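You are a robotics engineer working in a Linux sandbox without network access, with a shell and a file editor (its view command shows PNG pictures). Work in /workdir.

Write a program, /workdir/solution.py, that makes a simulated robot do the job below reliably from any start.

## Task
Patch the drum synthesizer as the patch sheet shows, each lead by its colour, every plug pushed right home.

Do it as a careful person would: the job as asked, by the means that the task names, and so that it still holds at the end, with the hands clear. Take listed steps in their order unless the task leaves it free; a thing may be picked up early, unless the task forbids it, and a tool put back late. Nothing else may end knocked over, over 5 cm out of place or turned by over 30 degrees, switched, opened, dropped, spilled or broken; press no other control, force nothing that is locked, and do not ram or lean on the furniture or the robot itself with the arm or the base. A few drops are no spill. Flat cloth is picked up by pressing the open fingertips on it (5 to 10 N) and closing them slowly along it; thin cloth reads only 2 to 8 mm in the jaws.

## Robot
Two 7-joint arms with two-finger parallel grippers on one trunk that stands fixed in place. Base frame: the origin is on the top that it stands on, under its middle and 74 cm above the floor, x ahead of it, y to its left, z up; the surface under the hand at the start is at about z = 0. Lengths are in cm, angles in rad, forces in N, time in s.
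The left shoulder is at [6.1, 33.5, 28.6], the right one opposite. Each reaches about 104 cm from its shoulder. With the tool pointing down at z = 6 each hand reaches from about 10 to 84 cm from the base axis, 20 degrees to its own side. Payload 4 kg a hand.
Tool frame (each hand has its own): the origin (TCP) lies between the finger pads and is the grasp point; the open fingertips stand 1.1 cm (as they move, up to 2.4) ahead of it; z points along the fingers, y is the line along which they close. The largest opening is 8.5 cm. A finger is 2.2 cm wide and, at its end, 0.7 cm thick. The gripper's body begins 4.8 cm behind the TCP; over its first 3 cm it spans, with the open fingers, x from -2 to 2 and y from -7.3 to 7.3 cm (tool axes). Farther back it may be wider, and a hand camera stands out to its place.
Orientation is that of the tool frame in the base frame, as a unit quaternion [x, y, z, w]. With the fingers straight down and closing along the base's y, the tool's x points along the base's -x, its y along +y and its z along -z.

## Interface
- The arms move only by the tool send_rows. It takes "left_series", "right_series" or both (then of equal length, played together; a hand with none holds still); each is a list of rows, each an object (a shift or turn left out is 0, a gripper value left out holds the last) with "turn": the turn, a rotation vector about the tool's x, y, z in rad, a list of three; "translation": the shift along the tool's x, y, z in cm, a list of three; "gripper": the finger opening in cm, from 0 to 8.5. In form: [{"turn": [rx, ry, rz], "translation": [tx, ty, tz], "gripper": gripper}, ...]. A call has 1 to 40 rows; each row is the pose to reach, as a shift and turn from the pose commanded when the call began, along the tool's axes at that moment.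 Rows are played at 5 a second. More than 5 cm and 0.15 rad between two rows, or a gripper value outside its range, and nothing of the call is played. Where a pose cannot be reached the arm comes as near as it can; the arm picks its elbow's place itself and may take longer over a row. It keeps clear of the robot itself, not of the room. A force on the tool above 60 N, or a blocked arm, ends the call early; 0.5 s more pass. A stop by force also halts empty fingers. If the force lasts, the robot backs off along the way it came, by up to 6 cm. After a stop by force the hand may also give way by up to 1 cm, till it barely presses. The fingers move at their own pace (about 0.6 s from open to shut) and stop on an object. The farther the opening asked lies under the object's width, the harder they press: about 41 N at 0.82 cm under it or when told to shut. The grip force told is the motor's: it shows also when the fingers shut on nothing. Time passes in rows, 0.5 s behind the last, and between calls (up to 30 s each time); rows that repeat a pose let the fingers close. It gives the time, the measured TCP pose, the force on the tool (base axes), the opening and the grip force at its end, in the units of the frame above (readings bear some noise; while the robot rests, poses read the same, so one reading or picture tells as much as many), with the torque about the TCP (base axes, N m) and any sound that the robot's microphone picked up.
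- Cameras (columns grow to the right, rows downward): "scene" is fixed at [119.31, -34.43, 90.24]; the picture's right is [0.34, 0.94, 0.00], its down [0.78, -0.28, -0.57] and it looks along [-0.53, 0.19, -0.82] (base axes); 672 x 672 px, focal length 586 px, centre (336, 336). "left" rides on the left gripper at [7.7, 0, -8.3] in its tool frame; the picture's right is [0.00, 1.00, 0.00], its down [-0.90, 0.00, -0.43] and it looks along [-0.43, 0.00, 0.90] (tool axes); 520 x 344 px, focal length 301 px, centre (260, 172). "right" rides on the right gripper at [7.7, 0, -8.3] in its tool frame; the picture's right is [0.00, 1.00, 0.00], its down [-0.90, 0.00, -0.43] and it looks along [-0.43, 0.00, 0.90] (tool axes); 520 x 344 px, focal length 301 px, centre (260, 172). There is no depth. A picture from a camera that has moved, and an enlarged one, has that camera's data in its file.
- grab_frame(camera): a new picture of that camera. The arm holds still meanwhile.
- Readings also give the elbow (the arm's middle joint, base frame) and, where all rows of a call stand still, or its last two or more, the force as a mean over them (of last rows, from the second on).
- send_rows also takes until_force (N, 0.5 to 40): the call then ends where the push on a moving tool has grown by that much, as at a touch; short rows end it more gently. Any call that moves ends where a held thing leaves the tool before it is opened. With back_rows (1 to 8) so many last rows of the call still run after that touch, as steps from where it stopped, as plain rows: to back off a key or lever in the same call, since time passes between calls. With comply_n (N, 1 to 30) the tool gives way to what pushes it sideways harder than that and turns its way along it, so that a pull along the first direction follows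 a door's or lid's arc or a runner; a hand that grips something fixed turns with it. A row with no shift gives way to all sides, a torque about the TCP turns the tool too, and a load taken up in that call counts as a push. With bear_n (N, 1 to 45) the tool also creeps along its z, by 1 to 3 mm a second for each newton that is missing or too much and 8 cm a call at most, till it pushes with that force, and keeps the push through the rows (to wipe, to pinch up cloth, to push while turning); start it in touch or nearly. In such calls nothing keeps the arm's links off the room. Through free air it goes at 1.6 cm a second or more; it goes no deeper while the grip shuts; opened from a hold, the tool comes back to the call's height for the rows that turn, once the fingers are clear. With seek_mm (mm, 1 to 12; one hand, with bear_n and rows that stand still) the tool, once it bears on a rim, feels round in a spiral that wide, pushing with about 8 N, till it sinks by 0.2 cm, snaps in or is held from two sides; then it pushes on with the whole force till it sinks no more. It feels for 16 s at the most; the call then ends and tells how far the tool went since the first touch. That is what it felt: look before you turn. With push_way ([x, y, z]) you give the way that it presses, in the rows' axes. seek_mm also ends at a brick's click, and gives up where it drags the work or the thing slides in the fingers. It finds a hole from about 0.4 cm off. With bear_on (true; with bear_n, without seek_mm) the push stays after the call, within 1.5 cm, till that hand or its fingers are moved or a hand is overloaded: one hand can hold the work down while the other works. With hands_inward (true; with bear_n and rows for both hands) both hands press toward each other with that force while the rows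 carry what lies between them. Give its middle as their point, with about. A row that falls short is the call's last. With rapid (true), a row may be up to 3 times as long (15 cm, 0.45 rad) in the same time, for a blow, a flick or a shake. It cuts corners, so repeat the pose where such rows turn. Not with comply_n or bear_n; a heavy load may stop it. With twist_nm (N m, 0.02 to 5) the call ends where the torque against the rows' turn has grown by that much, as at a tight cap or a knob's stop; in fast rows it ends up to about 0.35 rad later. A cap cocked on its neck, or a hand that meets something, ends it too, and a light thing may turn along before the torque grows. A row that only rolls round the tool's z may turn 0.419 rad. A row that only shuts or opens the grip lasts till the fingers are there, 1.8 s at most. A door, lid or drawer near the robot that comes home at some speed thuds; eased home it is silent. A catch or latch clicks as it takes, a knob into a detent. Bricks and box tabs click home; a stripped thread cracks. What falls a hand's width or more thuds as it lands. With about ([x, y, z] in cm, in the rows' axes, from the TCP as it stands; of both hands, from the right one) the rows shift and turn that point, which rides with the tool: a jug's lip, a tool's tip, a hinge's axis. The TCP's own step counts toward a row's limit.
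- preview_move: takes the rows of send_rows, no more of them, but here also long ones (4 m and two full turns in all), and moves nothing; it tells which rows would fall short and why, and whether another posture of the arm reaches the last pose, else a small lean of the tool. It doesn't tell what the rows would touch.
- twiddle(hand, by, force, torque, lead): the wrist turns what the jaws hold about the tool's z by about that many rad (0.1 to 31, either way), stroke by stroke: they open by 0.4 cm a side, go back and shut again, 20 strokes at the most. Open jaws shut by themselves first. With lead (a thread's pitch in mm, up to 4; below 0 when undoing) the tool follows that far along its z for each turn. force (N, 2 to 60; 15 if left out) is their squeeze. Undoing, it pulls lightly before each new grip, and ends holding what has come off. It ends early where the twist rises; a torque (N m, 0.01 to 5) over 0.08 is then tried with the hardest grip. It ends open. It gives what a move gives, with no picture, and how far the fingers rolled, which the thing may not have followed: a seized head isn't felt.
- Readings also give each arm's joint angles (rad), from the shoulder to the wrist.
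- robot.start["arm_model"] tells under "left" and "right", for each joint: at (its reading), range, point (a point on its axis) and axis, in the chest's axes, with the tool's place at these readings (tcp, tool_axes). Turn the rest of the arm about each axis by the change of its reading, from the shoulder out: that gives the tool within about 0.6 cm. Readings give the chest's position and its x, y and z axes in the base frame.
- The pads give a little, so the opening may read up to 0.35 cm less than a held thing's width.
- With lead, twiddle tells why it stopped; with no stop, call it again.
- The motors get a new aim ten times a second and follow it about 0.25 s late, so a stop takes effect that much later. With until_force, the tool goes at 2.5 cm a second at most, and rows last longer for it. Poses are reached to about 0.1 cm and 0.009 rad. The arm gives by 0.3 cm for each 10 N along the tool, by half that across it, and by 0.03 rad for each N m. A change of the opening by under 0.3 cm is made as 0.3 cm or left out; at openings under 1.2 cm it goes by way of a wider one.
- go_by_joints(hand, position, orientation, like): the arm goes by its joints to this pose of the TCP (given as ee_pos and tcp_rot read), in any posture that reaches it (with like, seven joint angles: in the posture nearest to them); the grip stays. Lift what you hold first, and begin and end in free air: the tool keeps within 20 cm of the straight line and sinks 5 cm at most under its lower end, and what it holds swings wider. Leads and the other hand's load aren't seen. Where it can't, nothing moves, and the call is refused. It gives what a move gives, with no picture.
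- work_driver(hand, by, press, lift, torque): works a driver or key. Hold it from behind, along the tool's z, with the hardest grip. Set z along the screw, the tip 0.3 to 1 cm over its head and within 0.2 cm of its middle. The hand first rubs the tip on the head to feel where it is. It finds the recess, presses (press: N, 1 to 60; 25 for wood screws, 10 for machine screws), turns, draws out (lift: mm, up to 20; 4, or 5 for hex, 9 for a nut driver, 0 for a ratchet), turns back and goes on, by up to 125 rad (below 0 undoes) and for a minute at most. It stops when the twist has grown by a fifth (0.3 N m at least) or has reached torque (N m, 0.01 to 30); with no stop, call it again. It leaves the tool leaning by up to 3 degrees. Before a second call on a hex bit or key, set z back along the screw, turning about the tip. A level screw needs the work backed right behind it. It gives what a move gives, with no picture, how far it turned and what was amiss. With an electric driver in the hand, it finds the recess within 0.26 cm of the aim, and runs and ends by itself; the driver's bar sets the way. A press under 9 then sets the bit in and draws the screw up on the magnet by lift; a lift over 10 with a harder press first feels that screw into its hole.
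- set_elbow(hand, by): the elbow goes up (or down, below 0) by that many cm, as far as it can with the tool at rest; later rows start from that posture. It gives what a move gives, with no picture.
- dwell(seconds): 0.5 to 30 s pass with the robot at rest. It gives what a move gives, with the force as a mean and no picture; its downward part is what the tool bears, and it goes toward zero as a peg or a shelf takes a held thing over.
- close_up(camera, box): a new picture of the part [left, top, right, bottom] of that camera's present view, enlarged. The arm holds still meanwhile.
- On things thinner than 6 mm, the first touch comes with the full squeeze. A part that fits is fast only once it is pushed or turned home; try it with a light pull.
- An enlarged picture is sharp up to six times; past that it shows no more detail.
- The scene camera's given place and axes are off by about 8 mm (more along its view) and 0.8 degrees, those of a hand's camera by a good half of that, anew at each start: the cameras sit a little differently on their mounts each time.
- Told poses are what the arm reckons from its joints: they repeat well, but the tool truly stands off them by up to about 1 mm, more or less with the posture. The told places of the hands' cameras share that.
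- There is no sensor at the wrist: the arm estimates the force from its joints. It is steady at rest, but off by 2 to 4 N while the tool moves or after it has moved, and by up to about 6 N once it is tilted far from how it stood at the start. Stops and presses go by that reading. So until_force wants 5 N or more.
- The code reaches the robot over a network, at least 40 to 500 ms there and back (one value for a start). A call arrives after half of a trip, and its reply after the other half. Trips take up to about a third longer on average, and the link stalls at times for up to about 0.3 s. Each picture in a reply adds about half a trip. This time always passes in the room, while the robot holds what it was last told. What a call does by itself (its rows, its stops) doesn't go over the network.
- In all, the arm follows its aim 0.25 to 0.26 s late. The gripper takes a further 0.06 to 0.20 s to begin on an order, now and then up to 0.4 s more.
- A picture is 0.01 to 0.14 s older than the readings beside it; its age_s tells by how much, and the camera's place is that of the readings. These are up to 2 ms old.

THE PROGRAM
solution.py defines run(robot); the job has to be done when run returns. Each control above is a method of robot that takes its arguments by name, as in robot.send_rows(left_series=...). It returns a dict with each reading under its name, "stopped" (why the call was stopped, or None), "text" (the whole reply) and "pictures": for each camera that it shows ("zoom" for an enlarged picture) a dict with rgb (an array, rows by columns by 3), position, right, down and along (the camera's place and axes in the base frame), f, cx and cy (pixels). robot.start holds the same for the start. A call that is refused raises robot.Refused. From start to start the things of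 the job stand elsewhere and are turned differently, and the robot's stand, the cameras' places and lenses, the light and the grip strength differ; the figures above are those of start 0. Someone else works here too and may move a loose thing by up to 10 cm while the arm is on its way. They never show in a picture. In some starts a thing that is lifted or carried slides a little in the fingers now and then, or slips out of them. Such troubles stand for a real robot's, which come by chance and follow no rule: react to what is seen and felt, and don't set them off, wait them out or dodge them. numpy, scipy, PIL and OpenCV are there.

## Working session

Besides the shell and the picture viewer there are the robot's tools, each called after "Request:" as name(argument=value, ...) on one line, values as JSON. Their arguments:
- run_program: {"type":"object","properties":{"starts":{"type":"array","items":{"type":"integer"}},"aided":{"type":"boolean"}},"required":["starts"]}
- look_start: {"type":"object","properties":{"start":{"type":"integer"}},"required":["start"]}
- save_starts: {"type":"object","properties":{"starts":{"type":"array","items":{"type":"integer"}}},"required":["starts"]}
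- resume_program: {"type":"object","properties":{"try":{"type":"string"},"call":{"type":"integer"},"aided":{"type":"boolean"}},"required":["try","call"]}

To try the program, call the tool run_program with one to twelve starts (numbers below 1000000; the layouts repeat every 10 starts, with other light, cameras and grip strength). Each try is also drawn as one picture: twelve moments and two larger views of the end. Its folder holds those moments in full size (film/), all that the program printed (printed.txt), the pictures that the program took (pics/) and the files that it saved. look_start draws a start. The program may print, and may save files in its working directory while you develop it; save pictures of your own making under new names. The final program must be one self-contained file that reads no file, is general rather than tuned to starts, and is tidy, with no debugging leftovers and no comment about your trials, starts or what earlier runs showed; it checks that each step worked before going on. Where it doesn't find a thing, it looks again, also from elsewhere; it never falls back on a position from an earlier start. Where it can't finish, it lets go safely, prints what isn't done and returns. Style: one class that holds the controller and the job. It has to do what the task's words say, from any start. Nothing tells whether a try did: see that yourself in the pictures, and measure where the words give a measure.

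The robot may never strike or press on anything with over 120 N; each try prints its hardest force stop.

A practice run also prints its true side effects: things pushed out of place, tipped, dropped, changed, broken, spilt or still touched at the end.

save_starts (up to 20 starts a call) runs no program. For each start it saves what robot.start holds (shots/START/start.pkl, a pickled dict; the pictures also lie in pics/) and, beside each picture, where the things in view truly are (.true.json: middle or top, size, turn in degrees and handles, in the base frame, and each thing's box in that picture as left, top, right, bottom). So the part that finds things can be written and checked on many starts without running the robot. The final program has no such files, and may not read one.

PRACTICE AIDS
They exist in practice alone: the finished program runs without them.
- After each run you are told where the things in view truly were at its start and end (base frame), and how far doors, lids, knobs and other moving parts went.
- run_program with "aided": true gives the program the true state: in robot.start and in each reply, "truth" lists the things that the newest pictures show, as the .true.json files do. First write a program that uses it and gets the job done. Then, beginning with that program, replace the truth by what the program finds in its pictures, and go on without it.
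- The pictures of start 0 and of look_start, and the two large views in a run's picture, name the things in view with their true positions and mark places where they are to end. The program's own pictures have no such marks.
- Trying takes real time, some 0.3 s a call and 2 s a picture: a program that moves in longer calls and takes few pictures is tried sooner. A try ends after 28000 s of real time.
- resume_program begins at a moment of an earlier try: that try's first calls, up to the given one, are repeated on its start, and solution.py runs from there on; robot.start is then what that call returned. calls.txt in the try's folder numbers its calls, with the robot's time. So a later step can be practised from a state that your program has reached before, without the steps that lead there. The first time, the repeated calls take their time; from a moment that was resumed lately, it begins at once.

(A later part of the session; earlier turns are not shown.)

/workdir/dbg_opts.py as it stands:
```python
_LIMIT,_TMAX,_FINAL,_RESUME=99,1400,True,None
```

```bash
cd /workdir && sed -n 330,600p src/5_job.py; cat dbg.py
```

```text
        any(self.slide(p, until_force=10) for p in plan.places[1:4])
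        self.rise(12, opening=AJAR)

    # ------------------------------------------------------------------ plugging in

    def stand_up(self, jack):
        """Swing the plug in the fingers till it points nearly along them, its tail on the synthesizer's edge."""
        self.track()
        place = self.grip_place(self.held)
        pinch, tail, edge = behind(self.held, place), min(3., BARREL + RELIEF - 0.3 - place), -PAD - 0.2
        slant = np.arcsin(min((pinch[0] - edge) / tail, 0.85))
        last, slant = pinch[2] - tail * np.cos(slant), min(0.85 * slant, self.slant(self.held))
        axis = np.array([np.sin(slant), 0, np.cos(slant)])
        expected = make_plug(self.held.colour, pinch + place * axis, axis)
        x, tilt = grid(np.arange(-14, 14.1, 1.), np.arange(17, 36, 3) * DEG)
        R, corner = self.facing(0 * x, tilt), self.on_synth(np.column_stack([x, 0 * x + FRONT, 0 * x]))
        first, end = corner - R @ [edge, 0, TIP + 0.7], corner - R @ [edge, 0, last]
        gap = self.hand_room(end + 0.8 * R[:, :, 0], R, self.opening())
        cost = 3 * tilt + 0.05 * abs(x - JACKS[jack, 0]) + 0.02 * length(corner - self.pose()[0]) + 0.3 * ramp(abs(x), 10, 14)
        cost += 0.5 * ramp(rod_distance(corner, [(a, a + UP, 0) for a in self.on_synth(JACKS[list(self.seated)])]), 6, 4.5)
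        cost[(gap < 0.7) | ((end + R @ behind(expected, -PIN))[:, 2] < self.mat[0][2] + 0.45)] = np.inf
        plan = self.choose(cost, R, first + self.synth[1] @ [0, -4, 12], first, end)
        self.travel(plan)
        _, first, end = plan.places
        self.move(first + 4 * UP, until_force=12)
        self.move(first, until_force=12)
        stopped = self.slide(end, step=0.35, until_force=30)
        for _ in range(2):
            lag = end - self.pose()[0]
            if not stopped and length(lag) > 0.35:
                stopped = self.slide(self.aim[self.hand][0] + 0.7 * lag, step=0.35, until_force=15)
        self.held = expected
        self.slide(end + plan.R @ [0.8, 0, -0.5], step=0.5)
        self.move(first + self.synth[1] @ [0, -2, 13])
        self.look_in_hand()

    def upright(self, jack, held):
        """Plan to bring a plug so held straight down into a jack, and to rise from there over the cables."""
        yaw, others = np.arange(0, 360, 15) * DEG, self.seated - {jack}
        R = tool(yaw, -self.slant(held))
        home = self.on_synth(JACKS[jack]) - R @ held.shoulder
        self.seated, seated = others, self.seated
        gap = self.hand_room(home, R, AJAR, skip=6)
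        self.seated = seated
        cables = [(at + 4 * UP, at + 14 * UP, 0) for at in self.on_synth(JACKS[list(others)])]
        crowd = ramp(rod_distance(self.hull(home, R, AJAR)[0][:, -len(BALLS):], cables) - BALLS[:, 3], 4, -2).mean(1)
        winding = (1 - np.cos(yaw - bearing(self.pose()[1][:, 0]))) * (0.2 if self.anchor is None else 0.5)
        cost = np.where(gap < 0, np.inf, 0.7 * ramp(gap, 0.7, 0) + 2 * crowd + winding)
        cost += 0.5 * self.setbacks[held.colour] * self.rng.random(len(R))
        return self.choose(cost, R, home + 13 * UP, home, home + 22 * UP) or self.choose(cost, R, home + 13 * UP, home)

    def tip_height(self):
        p, R = self.pose()
        return (p + R @ behind(self.held, -PIN))[2] - self.synth[0][2]

    def bear_down(self, force, rows, **options):
        self.rows([self.aim[self.hand]] * rows, bear_n=force, push_way=(-self.aim[self.hand][1][2]).tolist(), **options)

    def insert(self, jack):
        """Bring the held plug over its jack and plug it in; tell whether it went home."""
        plan = self.upright(jack, self.held)
        if not plan:
            return False
        self.travel(plan)
        self.move(plan.places[1] + HOVER * UP, until_force=10)
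        if not self.track() and self.plug_in(jack, (0, *SWEEPS)):
            return True
        self.slide(plan.places[0], until_force=10)
        return False

    def plug_in(self, jack, sweeps):
        """From over the jack, push the plug home; a cable that gets under it keeps it out and has to be swept aside."""
        for radius in sweeps:
            self.look_in_hand()
            turned = self.aim[self.hand][1]
            R = tool(bearing(turned[:, 0]), -self.slant(self.held))
            if np.sum(R * turned) < 1 + 2 * np.cos(15 * DEG):
                break
            home, self.snapped = self.on_synth(JACKS[jack]) - R @ self.held.shoulder, False
            self.slide(home + (PIN + 1.1) * UP, R, step=1, until_force=10)
            if radius:
                self.sweep(home + (PIN + 0.12) * UP, radius)
            self.slide(home + (PIN - 1.5) * UP, step=0.25, until_force=6)
            if self.tip_height() > -0.7:
                self.bear_down(15, 3, seek_mm=7)
            if self.tip_height() < -0.3 and (self.push(20, 28, 36) or self.push_neck(jack)):
                return True
            self.move(home + HOVER * UP, step=1)
        return False

    def sweep(self, middle, radius):
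        """Lead the tip of the held plug out from the middle, round a circle and back."""
        R, yaws = self.aim[self.hand][1], self.rng.uniform(0, 7) + self.rng.choice((-1, 1)) * np.linspace(0, 7, 22)
        reach = radius * np.r_[0, 0.35, 0.7, np.ones(len(yaws)), 0.5, 0]
        self.slide(middle, step=0.3, until_force=6)
        self.rows([(p, R) for p in middle + reach[:, None] * heading(np.pad(yaws, (3, 2), 'edge'))], until_force=10)
        self.slide(middle + 0.2 * UP, step=0.5)

    def push(self, *forces):
        """Push down ever harder till the plug snaps home, then ease off; tell whether it did."""
        for force in forces:
            self.bear_down(force, 11 if force == forces[0] else 6)
            if self.snapped:
                break
        self.bear_down(2, 7)
        return self.snapped

    def retake(self, jack, place):
        """Take the plug that stands in a jack, taken to be nearly home, that far behind its shoulder."""
        self.grip(AJAR)
        self.held.shoulder = self.held.shoulder + (place - self.grip_place(self.held)) * self.held.axis
        self.slide(self.on_synth(JACKS[jack]) + 2 * THIN * UP - self.aim[self.hand][1] @ self.held.shoulder,
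                   step=0.5, until_force=12)
        self.grip(0)

    def push_neck(self, jack):
        """Push a plug by its neck, where the fingers can't slip; if it doesn't snap home, take its barrel again."""
        for _ in range(2):
            self.retake(jack, NECK)
            on_neck = not self.on_barrel()
            if self.push(30, 45) or on_neck:
                break
        if not self.snapped:
            self.retake(jack, GRIP_AT)
        return self.snapped

    # ------------------------------------------------------------------ the job

    def tether(self, colour):
        """Note where the lead is made fast, if it is."""
        mate = self.seated.intersection(self.patch[colour])
        self.anchor = self.on_synth(JACKS[mate.pop()]) + 5 * UP if mate else None

    def patch_plug(self, colour):
        """Bring one loose plug of the colour into one of its jacks."""
        self.tether(colour)
        self.pick(colour)
        jack = min(self.free_jacks(colour), key=lambda jack: length(self.on_synth(JACKS[jack]) - self.pose()[0]))
        self.look_in_hand()
        for _ in range(3):
            self.stand_up(jack)
            if self.insert(jack):
                self.seated.add(jack)
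                return self.let_go()
        raise Setback('the plug did not go into its jack')

    def reseat(self, jack, colour):
        """Push home a plug that stands in its jack; if it doesn't snap, draw it out and plug it in afresh."""
        axis = heading(0, 65 * DEG)
        held = make_plug(colour, TIP * UP + GRIP_AT * axis, axis)
        plan = self.upright(jack, held)
        self.travel(plan)
        self.move(plan.places[1] + NECK * UP, until_force=12)
        self.seated.discard(jack)
        self.tether(colour)
        self.held, self.snapped = held, False
        if not self.push_neck(jack):
            self.move(plan.places[1] + HOVER * UP, step=1)
            if not self.plug_in(jack, SWEEPS):
                raise Setback('the plug did not go into its jack')
        self.seated.add(jack)
        self.let_go()

    def take_stock(self):
        """Look afresh at where everything is, and at which jacks have their plugs."""
        self.rest()
        self.track(exactly=True)
        self.find_sheet(self.picture('scene'))
        view = self.picture('scene', self.synth[0], 36)
        for colour, jacks in self.patch.items():
            for jack in jacks:
                likeness = self.stands_in(view, colour, jack)
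                if likeness > 0.8:
                    self.seated.add(jack)
                elif likeness < 0.6 and self.tugged:
                    self.seated.discard(jack)
        self.tugged = False

    def inspect(self):
        """Look at the plugs from low down on several sides."""
        views = []
        for yaw in self.yaw(self.synth) + np.arange(30, 360, 60) * DEG:
            way = heading(yaw, -35 * DEG)
            plan = self.viewpoint(self.synth[0], self.pose()[1], 33., way=25 * way)
            if plan and plan.R @ SIGHT @ way > 0.92 and self.attempt(self.travel, plan):
                views += [self.picture(self.hand, self.on_synth([x, 0, 1]), 12) for x in (-9.5, 0, 9.5)]
        return views

    def attempt(self, step, *arguments):
        """Do a step; after a setback, get the hand free and empty. Tell whether it worked."""
        try:
            step(*arguments)
            return True
        except (Setback, self.robot.Refused) as setback:
            print(f'{step.__name__.replace("_", " ")} {arguments if arguments and isinstance(arguments[0],(str,int)) else ""}: {setback}')
        try:
            self.slide(self.aim[self.hand][0] + max(0., 19 - self.pose()[0][2]) * UP, step=1.5, until_force=8)
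            if self.held:
                self.lay_down()
        except (Setback, self.robot.Refused):
            self.held = None
            self.slide(self.aim[self.hand][0] * [1, 1, 0], until_force=6)
            self.grip(AJAR)
            self.slide(self.aim[self.hand][0] + 6 * UP)
        self.grip(AJAR)
        return False

    def next_colour(self):
        """The lead to work on: one that is half done, else the nearest that lies free; those that give trouble wait."""
        ranks = {colour: (self.setbacks[colour] // 3, len(self.free_jacks(colour))) for colour in self.patch
                 if self.free_jacks(colour) and self.setbacks[colour] < 9}
        self.track()
        view, choice = self.picture('scene'), []
        for colour in ranks:
            if ranks[colour] == min(ranks.values()):
                free = self.spot(view, colour)
                choice.append((not free, min((self.to_synth(plug.shoulder) for plug in self.loose[colour]), default=50), colour))
        return min(choice)[2] if choice else None

    def patch_all(self):
        for _ in range(60):
            if self.tugged:
                self.attempt(self.take_stock)
            colour = self.next_colour()
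            if not colour:
                return
            self.setbacks[colour] = 0 if self.attempt(self.patch_plug, colour) else self.setbacks[colour] + 1
            if self.setbacks[colour] % 2 == 0 < self.setbacks[colour]:
                self.attempt(self.take_stock)

    def run(self):
        try:
            for self.hand in HANDS:
                self.slide(self.aim[self.hand][0] + 10 * UP, opening=AJAR)
            self.survey()
            self.patch_all()
            self.rest()
        except (Setback, self.robot.Refused) as setback:
            print(f'Stopped: {setback}.')
        left = [colour for colour in self.patch if self.free_jacks(colour)]
        print('All leads are patched.' if self.patch and not left else f'Not patched: {", ".join(left) or "any lead"}.')


def run(robot):
    Patcher(robot).run()
# development tail: logs to log.txt in the run folder, compares with truth when aided
import pickle as _pk, traceback as _tb, time as _time
np.set_printoptions(precision=2, suppress=True, linewidth=200)
_LOG=open('log.txt','w'); _DATA=[]; _N=[0]
def _log(P,*a): print('%4d %5.0f'%(_N[0],P.readings.get('time_s',0)),*a,file=_LOG,flush=True)
def print(*a,file=None,flush=False,_p=print):
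    if file is None: _p('          >>',*a,file=_LOG,flush=True)
    _p(*a,file=file,flush=flush)
def _true(P,colour,near,axis):
    T=[t for t in P.readings.get('truth') or [] if t['name']==colour+' jack plug']
    if not T: return None
    t=min(T,key=lambda t:length(np.array(t['centre'])-(near-0.8*axis)))
    a=max([heading((t['yaw']+s)*DEG,(t['tilt']-90)*DEG) for s in(-90,90)],key=lambda a:a@axis)
    return make_plug(colour,np.array(t['centre'])+0.8*a,a)
def _desc(P,p): return '%s@%.0f,%.0f s%.2f'%(P.from_synth(p.shoulder).round(1),(bearing(p.axis)-P.yaw(P.synth))/DEG%360,np.arcsin(p.axis[2])/DEG,p.score)
def _slim(v): return dict(camera=v.camera,rgb=(v.rgb*255).round().astype(np.uint8),at=v.at,axes=v.axes,f=v.f,centre=v.centre)
def _wrap(name,after=None,before=None):
    f=getattr(Patcher,name)
    def g(P,*a,**k):
        if before: before(P,*a,**k)
        r=f(P,*a,**k)
        if after: after(P,r,*a,**k)
        return r
    setattr(Patcher,name,g)
def _ztrue(P,jack=None):
    at=P.pose()[0]+P.pose()[1]@P.held.shoulder if jack is None else P.on_synth(JACKS[jack])
    T=[t for t in P.readings.get('truth') or [] if 'plug' in t['name'] and length((t['centre']-at)[:2])<1.5]
    return 'z%.1f'%(T[0]['centre'][2]-7.5) if T else 'z?'
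_STATES={}
def _save(P,*a,tag=''):
    _STATES[_N[0]]=_pk.dumps(({k:v for k,v in vars(P).items() if k not in('robot','first_view','readings')},{k:v for k,v in P.readings.items() if k!='pictures'},tag,a))
    _pk.dump(({c:SimpleNamespace(**{**vars(v),'rgb':np.zeros(v.rgb.shape,bool),'grey':None}) for c,v in P.first_view.items()},_STATES),open('states.pkl','wb'))
for _n in('patch_plug','plug_in','inspect'): _wrap(_n,before=lambda P,*a,_n=_n:_save(P,*a,tag=_n))
def _insp(P,V):
    Z={j:_ztrue(P,j) for j in P.seated}; _log(P,'INSPECT',len(V),{j:z for j,z in Z.items() if z!='z0.0'})
    _DATA.append(('inspect',set(P.seated),P.patch,Z,[_slim(v) for v in V],(P.synth,P.mat,P.sheet)))
_wrap('inspect',_insp)
def _lift(P,jack,colour):
    axis=heading(0,65*DEG); held=make_plug(colour,TIP*UP+GRIP_AT*axis,axis); plan=P.upright(jack,held); P.travel(plan)
    P.move(plan.places[1],until_force=12); P.grip(0); z=P.pose()[0][2]; o=[]
    for k in range(10):
        P.rows([(P.aim[P.hand][0]+0.2*UP,P.aim[P.hand][1])]*2); o.append('%.2f:%.0f'%(P.pose()[0][2]-z,P.readings[P.hand+'_wrist_force'][2]))
        if P.pose()[0][2]-z>0.3: break
    P.let_go(); _log(P,'LIFTED',jack,_ztrue(P,jack),*o)
def _cmd(P,r,control,aim,**k):
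    if r or P.readings.get('heard') or 'bear_n' in k:
        _log(P,'   bear%d'%k['bear_n'] if 'bear_n' in k else '   stop' if r else '   heard',str(P.readings['stopped'])[-150:][:110] if 'until_force' not in k else 'touch %s'%k['until_force'],P.readings.get('heard') or '','tip %.2f'%P.tip_height() if P.held else '',_ztrue(P) if 'bear_n' in k else '',P.from_synth(P.pose()[0]).round(1) if P.synth else '','w%.2f'%P.opening())
_wrap('command',_cmd)
_V=[None]
_wrap('fit_plug',before=lambda P,views,p:_V.__setitem__(0,views))
def _exam(P,p,guess):
    views=_V[0] or []; _V[0]=None
    t=_true(P,guess.colour,(p or guess).shoulder,(p or guess).axis)
    _DATA.append(('lying',guess,p,t,[_slim(v) for v in views],(P.synth,P.mat,P.sheet)))
    if not p: return _log(P,'examine: none; guess',_desc(P,guess),'' if not t else 'true '+_desc(P,t))
    _log(P,'examine',_desc(P,p),'off %.1f'%length(p.shoulder-guess.shoulder),'cable %d'%len(p.cable),'' if not t else 'ERR %.2f'%length(behind(p,.8)-behind(t,.8)))
_wrap('examine',_exam)
def _fl(P,r,*a):
    p,plan=r; f=plan.R[:,0]; _log(P,'grasp %s cost %.1f tilt %.0f skew %.0f roll %.0f open %.1f'%(P.hand,plan.cost,np.arcsin(f[2])/DEG,((bearing(f)-bearing(p.axis))/DEG+180)%360-180,np.arcsin(plan.R[2,1])/DEG,plan.opening),'at %.0f'%P.grip_place(plan.held),'q',plan.q.round(1))
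_wrap('find_loose',_fl)
_PIC=[None]
_wrap('picture',lambda P,v,*a:_PIC.__setitem__(0,v))
def _held(P,h,exp,*a):
    view=_PIC[0]
    p,R=P.pose(); t=_true(P,h.colour,p+R@h.shoulder,R@h.axis); tt=None
    if t:
        b=P.slant(h)+np.arange(-40,40,0.25)*DEG; A=np.column_stack([np.sin(b),0*b,np.cos(b)]); a=A[(abs(np.arccos(-A@R[2])-np.arccos(-t.axis[2]))+0.02*abs(b-P.slant(h))).argmin()]
        tt=make_plug(t.colour,(t.shoulder-0.8*t.axis-p)@R+0.8*a,a)
    d=lambda h:'b%.0f s%.2f B%s'%(P.slant(h)/DEG,P.grip_place(h),behind(h,P.grip_place(h))[[0,2]])
    _log(P,'  held',d(h),'y%.2f sc%.2f w%.2f'%(h.shoulder[1],h.score,P.opening()),'| exp',d(exp),'' if not t else '| true %s TIPERR %s'%(d(tt),behind(h,-PIN)-behind(tt,-PIN)))
    _DATA.append(('held',exp,h,tt,_slim(view),(p,R)))
_wrap('fit_held',_held)
_wrap('adjust',lambda P,r,s:_log(P,'adjust %.3f'%r,[len(x[1]) for x in s],P.synth[0],'%.2f'%(P.yaw(P.synth)/DEG),{c:np.r_[e[:3],e[3:]/DEG] for c,e in P.mount_error.items() if e.any()}))
_FREE={}
_wrap('spot',lambda P,r,v,c:_FREE.__setitem__(c,r))
_S=[None]
_wrap('track',lambda P,r,**k:_S[0] is not P.synth and _log(P,'TRACK moved',P.synth[0]-_S[0][0],'%.1f'%((P.yaw(P.synth)-P.yaw(_S[0]))/DEG)),lambda P,**k:_S.__setitem__(0,P.synth))
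_wrap('upright',lambda P,r,j,h:_log(P,'insert',j,r and 'yaw %.0f cost %.1f'%((bearing(r.R[:,0])-P.yaw(P.synth))/DEG%360,r.cost)))
def _leap(P,r,*a):
    F=length(np.array(P.readings[P.hand+'_wrist_force']))
    if F>9: _log(P,'   FORCE %.0f after leap'%F,P.from_synth(P.pose()[0]).round(0) if P.synth else '')
_wrap('leap',_leap)
_wrap('route',lambda P,r,g:len(r)>1 and _log(P,'   route vias',len(r)-1))
def _pp(P,c):
    _pk.dump(_DATA,open('data.pkl','wb'))
    if len(P.seated)>=_LIMIT or P.readings['time_s']>_TMAX: raise KeyboardInterrupt
    _log(P,'=====',c,len(P.seated),'free' if _FREE.get(c) else '',*[_desc(P,p) for p in P.loose[c]])
_wrap('patch_plug',before=_pp)
_wrap('close_on_cable',lambda P,r,pl:_log(P,'nipped w%.2f'%P.opening()))
_wrap('take_stock',lambda P,r:_log(P,'STOCK',len(P.seated)))
_wrap('let_go',before=lambda P:_log(P,'letgo',P.from_synth(P.pose()[0]).round(0),'%.0f'%((bearing(P.pose()[1][:,0])-P.yaw(P.synth))/DEG%360)))
for _n in('lay_down','stand_up','rest','reseat','rake_in','sweep','push_neck'): _wrap(_n,before=lambda P,*a,_n=_n:_log(P,_n))
_LIMIT,_TMAX,_FINAL,_RESUME=99,2500,True,None
exec(open('/workdir/dbg_opts.py').read())
class _Count:
    def __init__(s,r): s._r=r
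    def __getattr__(s,n):
        f=getattr(s._r,n)
        if n in('start','Refused'): return f
        def g(**k): _N[0]+=1; return f(**k)
        return g
def _resume(robot):
    views,states=_pk.load(open('/workdir/runs/%s/states.pkl'%_RESUME[0],'rb')); state,readings,tag,a=_pk.loads(states[_RESUME[1]])
    P=Patcher.__new__(Patcher); vars(P).update(state,robot=_Count(robot),first_view=views,readings=robot.start if 'time_s' in robot.start and 'left_ee_pos' in robot.start else readings)
    _N[0]=_RESUME[1]; _then(P,*a); return P
def run(robot):
    P=None
    try:
        if _RESUME: P=_resume(robot)
        else: P=Patcher(_Count(robot)); P.run()
    except KeyboardInterrupt: pass
    except Exception: _LOG.write(_tb.format_exc()); print('CRASH')
    if _FINAL:
      try:
        P.take_stock(); P.inspect()
        some=[(j,c) for c,js in P.patch.items() for j in js if j in P.seated and c!='green']; some=[some[k] for k in np.random.default_rng().permutation(len(some))[:3]]
        for j,c in some: P.attempt(_lift,P,j,c)
        P.take_stock(); P.inspect()
        for j,c in some[:2]: P.attempt(P.reseat,j,c)
        P.rest()
      except Exception: _LOG.write(_tb.format_exc())
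    if P: _log(P,'END',len(P.seated),'cpu %.0f'%_time.process_time())
    _pk.dump(_DATA,open('data.pkl','wb'))
```

```bash
cd /workdir && ls runs | tail -8; ls runs/023_start43 | head -20; grep -n -E "adjust|TRACK|STOCK|=====|insert|INSPECT" runs/023_start43/log.txt | cut -c1-220 | head -70
```

```text
020_start34
020_start39
021_start30
022_start30
023_start42
023_start43
023_start47
023_start48
calls.txt
data.pkl
film
film.png
log.txt
pics
printed.txt
solution.py
states.pkl
3:  10    20 adjust 0.017 [14, 14] [ 58.48 -21.25   6.71] 133.94 {'scene': array([ 0.14,  0.03, -0.49,  0.41, -0.22, -0.22]), 'right': array([ 0.05,  0.04,  0.33, -0.64, -0.12,  0.13])}
4:  12    30 adjust 0.015 [14, 14, 14] [ 59.14 -21.91   6.72] 133.96 {'scene': array([ 0.04,  0.11, -0.71,  0.25, -0.47, -0.23]), 'right': array([ 0.48, -0.57,  0.48, -0.2 , -0.1 ,  0.11])}
5:  14    34 adjust 0.016 [14, 14, 14, 12] [ 59.14 -21.89   6.76] 133.99 {'scene': array([ 0.05,  0.11, -0.75,  0.25, -0.47, -0.25]), 'right': array([ 0.47, -0.53,  0.46, -0.1 , -0.12,  0.15])}
6:  16    39 adjust 0.015 [14, 14, 14, 12, 14] [ 59.14 -21.89   6.76] 133.96 {'scene': array([ 0.05,  0.11, -0.75,  0.25, -0.47, -0.23]), 'right': array([ 0.47, -0.54,  0.45, -0.13, -0.13,  0.15])}
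7:  24    39 ===== yellow 0 free [ 17.7 -12.1  -4.9]@270,0 s0.97 [ 21.9 -12.   -4.9]@270,0 s0.96
14:  48    84 insert 12 yaw 331 cost 0.4
21:  62   115 ===== yellow 1  [ 16.7 -12.3  -4.9]@281,0 s0.96
24:  71   126 ===== yellow 1  [ 16.7 -12.3  -4.9]@281,0 s0.97
28:  80   138 TRACK moved [ 0. -0.  0.] 0.0
29:  82   138 STOCK 1
30:  85   138 ===== yellow 1  [ 16.7 -12.3  -4.9]@281,0 s0.96
33:  98   153 ===== red 1 free [-33.2  -5.   -6.1]@237,0 s1.00 [-29.6  -7.3  -6.1]@237,0 s1.00
41: 121   195 insert 0 yaw 316 cost 0.5
48: 135   224 ===== red 2  [-36.1  -9.   -6.1]@209,0 s1.00
56: 163   273 insert 13 yaw 331 cost 0.5
64: 182   308 ===== orange 3 free [-37.4   5.5  -6.1]@280,0 s1.00 [-33.2   6.3  -6.1]@280,0 s1.00
73: 209   360 insert 4 yaw 1 cost 0.5
79: 226   394 ===== orange 4  [-30.   -0.8  -6.1]@233,0 s1.00
88: 252   440 insert 14 yaw 331 cost 0.6
95: 269   475 ===== white 5 free [-40.3  15.5  -6.1]@265,0 s0.88 [-44.5  15.8  -6.1]@266,0 s0.86
104: 296   527 insert 3 yaw 136 cost 0.9
112: 313   568 ===== white 6  [-30.4   1.9  -6.1]@222,0 s1.00
121: 340   618 insert 11 yaw 331 cost 1.6
128: 356   651 ===== blue 7 free [ 37.8 -12.   -4.9]@269,0 s1.00 [ 42.1 -12.   -4.9]@271,0 s1.00
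137: 384   701 insert 10 yaw 106 cost 1.4
142: 399   738 ===== blue 8  [ 25.6 -11.1  -4.9]@5,0 s0.99
151: 428   798 insert 1 yaw 316 cost 1.3
159: 444   833 ===== green 9 free [ 31.4 -12.1  -4.9]@268,0 s1.00 [ 27.8 -12.   -4.9]@270,0 s1.00
167: 470   881 insert 15 yaw 331 cost 0.4
187: 511   970 ===== green 9 free [ 36.9 -12.6  -4.9]@331,0 s1.00 [ 21.9 -11.9  -4.9]@192,0 s0.99
196: 537  1018 insert 15 yaw 1 cost 0.7
210: 564  1086 TRACK moved [ 0.03 -0.03  0.  ] 0.0
211: 566  1086 STOCK 9
212: 569  1086 ===== green 9  [ 37.2 -14.4  -4.9]@343,0 s1.00 [ 37.  -12.6  -4.9]@331,0 s1.00
219: 593  1135 insert 15 yaw 331 cost 0.5
236: 628  1205 ===== yellow 9  [ 16.7 -12.6  -4.9]@283,0 s0.94
244: 655  1261 insert 2 yaw 121 cost 2.2
252: 672  1301 ===== green 10 free [38.1  9.5 -4.9]@334,0 s1.00 [16.4 -2.8  0.7]@134,0 s1.00
260: 696  1354 insert 15 yaw 46 cost 0.9
283: 741  1457 TRACK moved [ 0.06 -0.03  0.  ] 0.0
284: 743  1457 STOCK 10
286: 748  1457 TRACK moved [0. 0. 0.] 0.0
287: 750  1457 STOCK 10
288: 767  1490 INSPECT 12 {2: 'z0.1'}
289: 767  1490 insert 14 yaw 91 cost 0.7
292: 778  1526 insert 3 yaw 91 cost 0.4
295: 791  1558 insert 11 yaw 91 cost 0.9
299: 804  1590 TRACK moved [ 0.   -0.01  0.  ] 0.0
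300: 806  1590 STOCK 10
304: 827  1623 INSPECT 12 {2: 'z0.1', 3: 'z0.3', 11: 'z0.3', 14: 'z0.1'}
306: 827  1623 insert 14 yaw 331 cost 0.8
319: 851  1684 insert 3 yaw 1 cost 1.3
```

```bash
cd /workdir && ls runs/023_start43/pics | head -12; cat dev.py; cat mont.py; ls shots | tr '\n' ' '
```

```text
000_left.json
000_left.png
000_right.json
000_right.png
000_scene.json
000_scene.png
008_scene.json
008_scene.png
009_zoom.json
009_zoom.png
013_right.json
013_right.png
import sys,json,glob,pickle,time,cv2,numpy as np
sys.path.insert(0,'/workdir')
import solution as S
from solution import *
np.set_printoptions(precision=2,suppress=True,linewidth=170)
def raw(f):
    d=json.load(open(f.replace('.png','.json'))); d['rgb']=cv2.imread(f)[:,:,::-1].copy(); return d
def fake(s):
    class R:
        class Refused(Exception): pass
    R.start=pickle.load(open(f'/workdir/shots/{s%20}/start.pkl','rb')); return Patcher(R)
def truth(s):
    T={}
    for k in (s%10,s%10+10):
        for c in ('scene','left','right'):
            for t in json.load(open(f'/workdir/shots/{k}/pics/000_{c}.true.json'))['things']:
                if 'plug' in t['name']: T[(t['name'].split()[0],tuple(np.round(t['centre'],0)))]=t
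    return [SimpleNamespace(colour=k[0],axis=heading((t['yaw']-90)*DEG),shoulder=np.array(t['centre'])+0.8*heading((t['yaw']-90)*DEG),score=1) for k,t in T.items()]
def img(view): return np.ascontiguousarray((view.rgb[:,:,::-1]*255).astype(np.uint8))
def line(im,view,P,col=(0,255,255),closed=False): cv2.polylines(im,[np.round((project(view,np.array(P))-0.5)*8).astype(np.int32)],closed,col,1,cv2.LINE_AA,3)
def tile(ims,cols,scale=1,out='/tmp/m.png'):
    ims=[cv2.resize(i,None,fx=scale,fy=scale,interpolation=cv2.INTER_AREA) for i in ims]
    h=max(i.shape[0] for i in ims); w=max(i.shape[1] for i in ims); M=np.zeros((h*((len(ims)+cols-1)//cols),w*cols,3),np.uint8)
    for k,i in enumerate(ims): M[k//cols*h:k//cols*h+i.shape[0],k%cols*w:k%cols*w+i.shape[1]]=i
    cv2.imwrite(out,M)
def mkview(d):
    v=SimpleNamespace(**d); v.rgb=d['rgb'].astype(np.float32)/255; v.tints={}; v.inks={}; v.grey=np.log(v.rgb.mean(-1)+0.04); return v
def data(pat):
    out=[]
    for f in sorted(glob.glob(f'/workdir/runs/{pat}/data.pkl')): out+=[(f.split('/')[-2],)+d for d in pickle.load(open(f,'rb'))]
    return out
def strip(v,p,image=None,scale=40):
    ray=unit(p.shoulder-v.at); side=unit(np.cross(p.axis,ray))
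    return flatten(v,v.rgb if image is None else image,behind(p,1.0),side,-p.axis,(3.5,9.5),scale)
import sys
from PIL import Image, ImageDraw
def mont(files,out,cols=2,scale=1.0):
    ims=[Image.open(f).convert('RGB') for f in files]
    ims=[i.resize((int(i.width*scale),int(i.height*scale)),Image.LANCZOS) if scale!=1 else i for i in ims]
    w=max(i.width for i in ims);h=max(i.height for i in ims)
    rows=(len(ims)+cols-1)//cols
    m=Image.new('RGB',(w*cols,h*rows))
    for k,(i,f) in enumerate(zip(ims,files)):
        ImageDraw.Draw(i).text((3,3),f.split('/')[-1],fill=(255,255,0))
        m.paste(i,((k%cols)*w,(k//cols)*h))
    m.save(out)
if __name__=='__main__':
    mont(sys.argv[3:],'/tmp/m.png',int(sys.argv[1]),float(sys.argv[2]))
0 1 10 11 12 13 14 15 16 17 18 19 2 3 4 5 6 7 8 9 
```

```bash
cd /workdir && python3 mont.py 2 0.9 runs/023_start43/pics/008_scene.png runs/023_start43/pics/009_zoom.png
```

```text
(no output)
```

View /tmp/m.png

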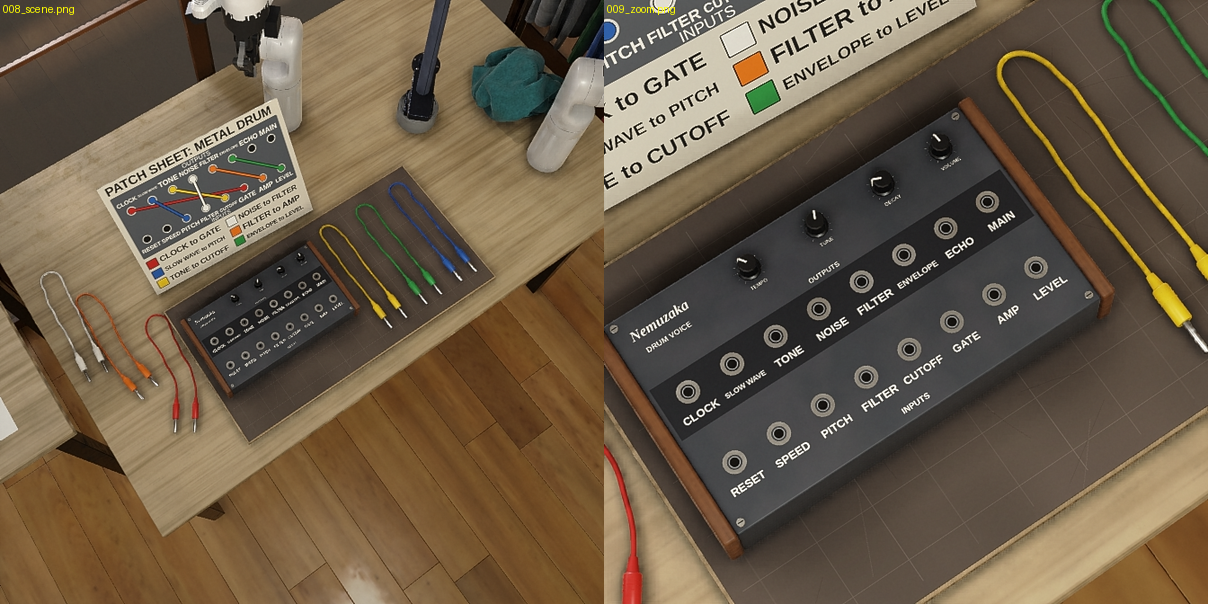

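```bash
cd /workdir && for r in 023_start47 023_start48 023_start42; do echo == $r; grep -E "insert|bear|INSPECT|LIFTED" runs/$r/log.txt | awk '/INSPECT/{print; exit} {print}' | sed -E 's/ +/ /g' | awk '/insert/{printf "\nJ%s y%s:",$4,$6; next} /INSPECT/{print "\n"$0; next} {z="";t="";s=""; for(i=1;i<=NF;i++){if($i~/^z/)z=$i; if($i=="tip")t=$(i+1); if($i~/snap/)s="S"} printf " %s%s(%s %s)",s,$3,t,z}' | cut -c1-260; done
```

```text
== 023_start47

J0 y330: bear20(-2.08 z1.1) bear28(-2.94 z0.2) Sbear36(-4.01 z0.0) bear2(-3.98 z0.0)
J13 y330: bear20(-1.34 z1.9) bear28(-1.35 z1.9) Sbear36(-3.63 z0.0) bear2(-3.61 z0.0)
J15 y345: bear20(-2.91 z?) Sbear28(-3.22 z?) bear2(-3.21 z?)
J5 y0: Sbear20(-3.09 z?) bear2(-3.07 z?)
J12 y135: bear15(-0.91 z2.3) bear20(-0.96 z2.3) bear28(-0.97 z2.3) Sbear36(-3.59 z0.0) bear2(-3.56 z0.0)
J2 y120: bear15(-2.09 z1.0) Sbear20(-3.13 z0.0) bear2(-3.11 z0.0)
J4 y135: bear20(-1.24 z2.0) bear28(-2.94 z0.6) Sbear36(-3.99 z0.0) bear2(-3.98 z0.0)
J14 y345: Sbear20(-3.08 z0.0) bear2(-3.07 z0.0)
J11 y90: Sbear20(-3.11 z0.1) bear2(-3.10 z0.2)
J3 y345: bear15(-1.92 z1.2) bear20(-2.05 z1.1) bear28(-2.53 z0.6) Sbear36(-3.20 z0.0) bear2(-3.17 z0.0)
J10 y120: bear20(-2.14 z1.0) bear28(-2.96 z0.2) bear36(-3.16 z0.2) bear2(-2.99 z0.4) bear30(-2.67 z0.4) bear45(-3.10 z0.3) bear2(-3.03 z0.3) bear20(-2.09 z1.1) Sbear28(-3.17 z0.0) bear2(-3.16 z0.0)
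J1 y90: bear20(-2.91 z0.4) Sbear28(-3.34 z0.0) bear2(-3.33 z0.0)
 603 1105 INSPECT 12 {5: 'z?', 11: 'z0.2', 15: 'z?'}
== 023_start48

J0 y330: bear20(-1.35 z1.9) bear28(-1.35 z1.9) bear36(-1.38 z1.9) bear2(-1.43 z1.8) Sbear30(-4.49 z0.0) bear2(-4.45 z0.0)
J13 y345: bear15(-1.14 z2.0) bear20(-1.17 z2.0) bear28(-1.17 z2.0) bear36(-1.18 z2.0) bear2(-1.19 z2.0) Sbear30(-4.66 z0.0) bear2(-4.65 z0.0)
J15 y0: bear15(-1.99 z?) bear20(-2.86 z?) Sbear28(-3.22 z?) bear2(-3.19 z?)
J5 y0: bear15(-1.76 z?) bear20(-1.94 z?) bear28(-2.66 z?) Sbear36(-3.19 z?) bear2(-3.18 z?)
J10 y90: bear15(-2.01 z1.1) Sbear20(-3.04 z0.1) bear2(-3.03 z0.1)
J1 y330: bear20(-1.51 z1.7) bear28(-2.93 z0.3) Sbear36(-3.26 z0.0) bear2(-3.23 z0.0)
J12 y120: bear20(-2.69 z0.4) Sbear28(-3.11 z0.0) bear2(-3.09 z0.0)
J2 y30: bear15(-1.82 z1.1) bear20(-1.90 z1.1) Sbear28(-2.96 z0.0) bear2(-2.94 z0.0)
J11 y90: Sbear20(-3.08 z0.0) bear2(-3.06 z0.0)
J3 y330: bear20(-1.79 z1.4) bear28(-1.83 z1.4) bear36(-2.93 z0.3) bear2(-2.99 z0.2) bear30(-2.73 z0.2) bear45(-2.98 z0.2) bear2(-2.95 z0.3) bear20(-2.03 z1.1) bear28(-2.71 z0.4) Sbear36(-3.12 z0.0) bear2(-3.10 z0.0)
J4 y90: bear15(-0.99 z2.1) bear20(-1.01 z2.1) bear28(-1.88 z1.3) bear36(-2.82 z0.3) bear2(-2.75 z0.4) bear30(-2.78 z0.3) bear45(-2.87 z0.3) bear2(-2.82 z0.3) bear15(-2.00 z1.0) bear20(-2.65 z0.4) bear28(-2.70 z0.3) bear36(-2.74 z0.3) bear2(-2.72 z0.3) bear30(-
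J14 y345: bear15(-2.11 z1.2) bear20(-2.36 z0.9) bear28(-2.94 z0.3) Sbear36(-3.27 z0.0) bear2(-3.25 z0.0)
 691 1197 INSPECT 12 {5: 'z?', 10: 'z0.1', 15: 'z?'}
== 023_start42

J12 y346: bear20(-1.99 z1.0) Sbear28(-3.07 z0.0) bear2(-3.05 z0.0)
J2 y1:
J2 y346: bear20(-1.84 z1.3) Sbear28(-3.11 z0.0) bear2(-3.09 z0.0)
J4 y331: bear20(-1.33 z1.8) bear28(-1.34 z1.8) Sbear36(-3.14 z0.0) bear2(-3.12 z0.0)
J14 y316:
J14 y316:
J14 y316: bear20(-2.97 z2.9) bear28(-2.98 z2.9) bear36(-2.97 z2.9) bear2(-2.72 z3.1)
J14 y1: bear20(-2.34 z0.7) Sbear28(-3.10 z0.0) bear2(-3.08 z0.0)
J11 y151: bear20(-2.01 z1.1) Sbear28(-3.12 z0.0) bear2(-3.10 z0.0)
J3 y91: bear15(-1.75 z1.2) bear20(-1.90 z1.1) bear28(-2.59 z0.4) Sbear36(-2.97 z0.0) bear2(-2.96 z0.0)
J15 y346: bear15(-1.70 z?) bear20(-2.06 z?) bear28(-2.82 z?) Sbear36(-3.19 z?) bear2(-3.17 z?)
J5 y1: bear15(-1.74 z?) bear20(-1.93 z?) bear28(-2.18 z?) Sbear36(-3.22 z?) bear2(-3.19 z?)
J10 y136: bear15(-2.00 z1.1) bear20(-2.08 z1.0) Sbear28(-3.10 z0.0) bear2(-3.08 z0.0)
J1 y136: bear20(-1.60 z1.4) Sbear28(-3.03 z0.0) bear2(-3.02 z0.0)
J0 y121: bear20(-1.06 z2.0) bear28(-1.08 z2.0) bear36(-1.12 z2.0) bear2(-1.12 z2.0) bear30(-3.58 z1.0) Sbear45(-4.85 z0.0) bear2(-4.84 z0.0)
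J13 y346: bear20(-1.41 z1.7) bear28(-1.41 z1.7) bear36(-2.33 z0.8) bear2(-2.44 z0.7) Sbear30(-3.14 z0.0) bear2(-3.12 z0.0)
 718 1379 INSPECT 12 {5: 'z?', 15: 'z?'}
```

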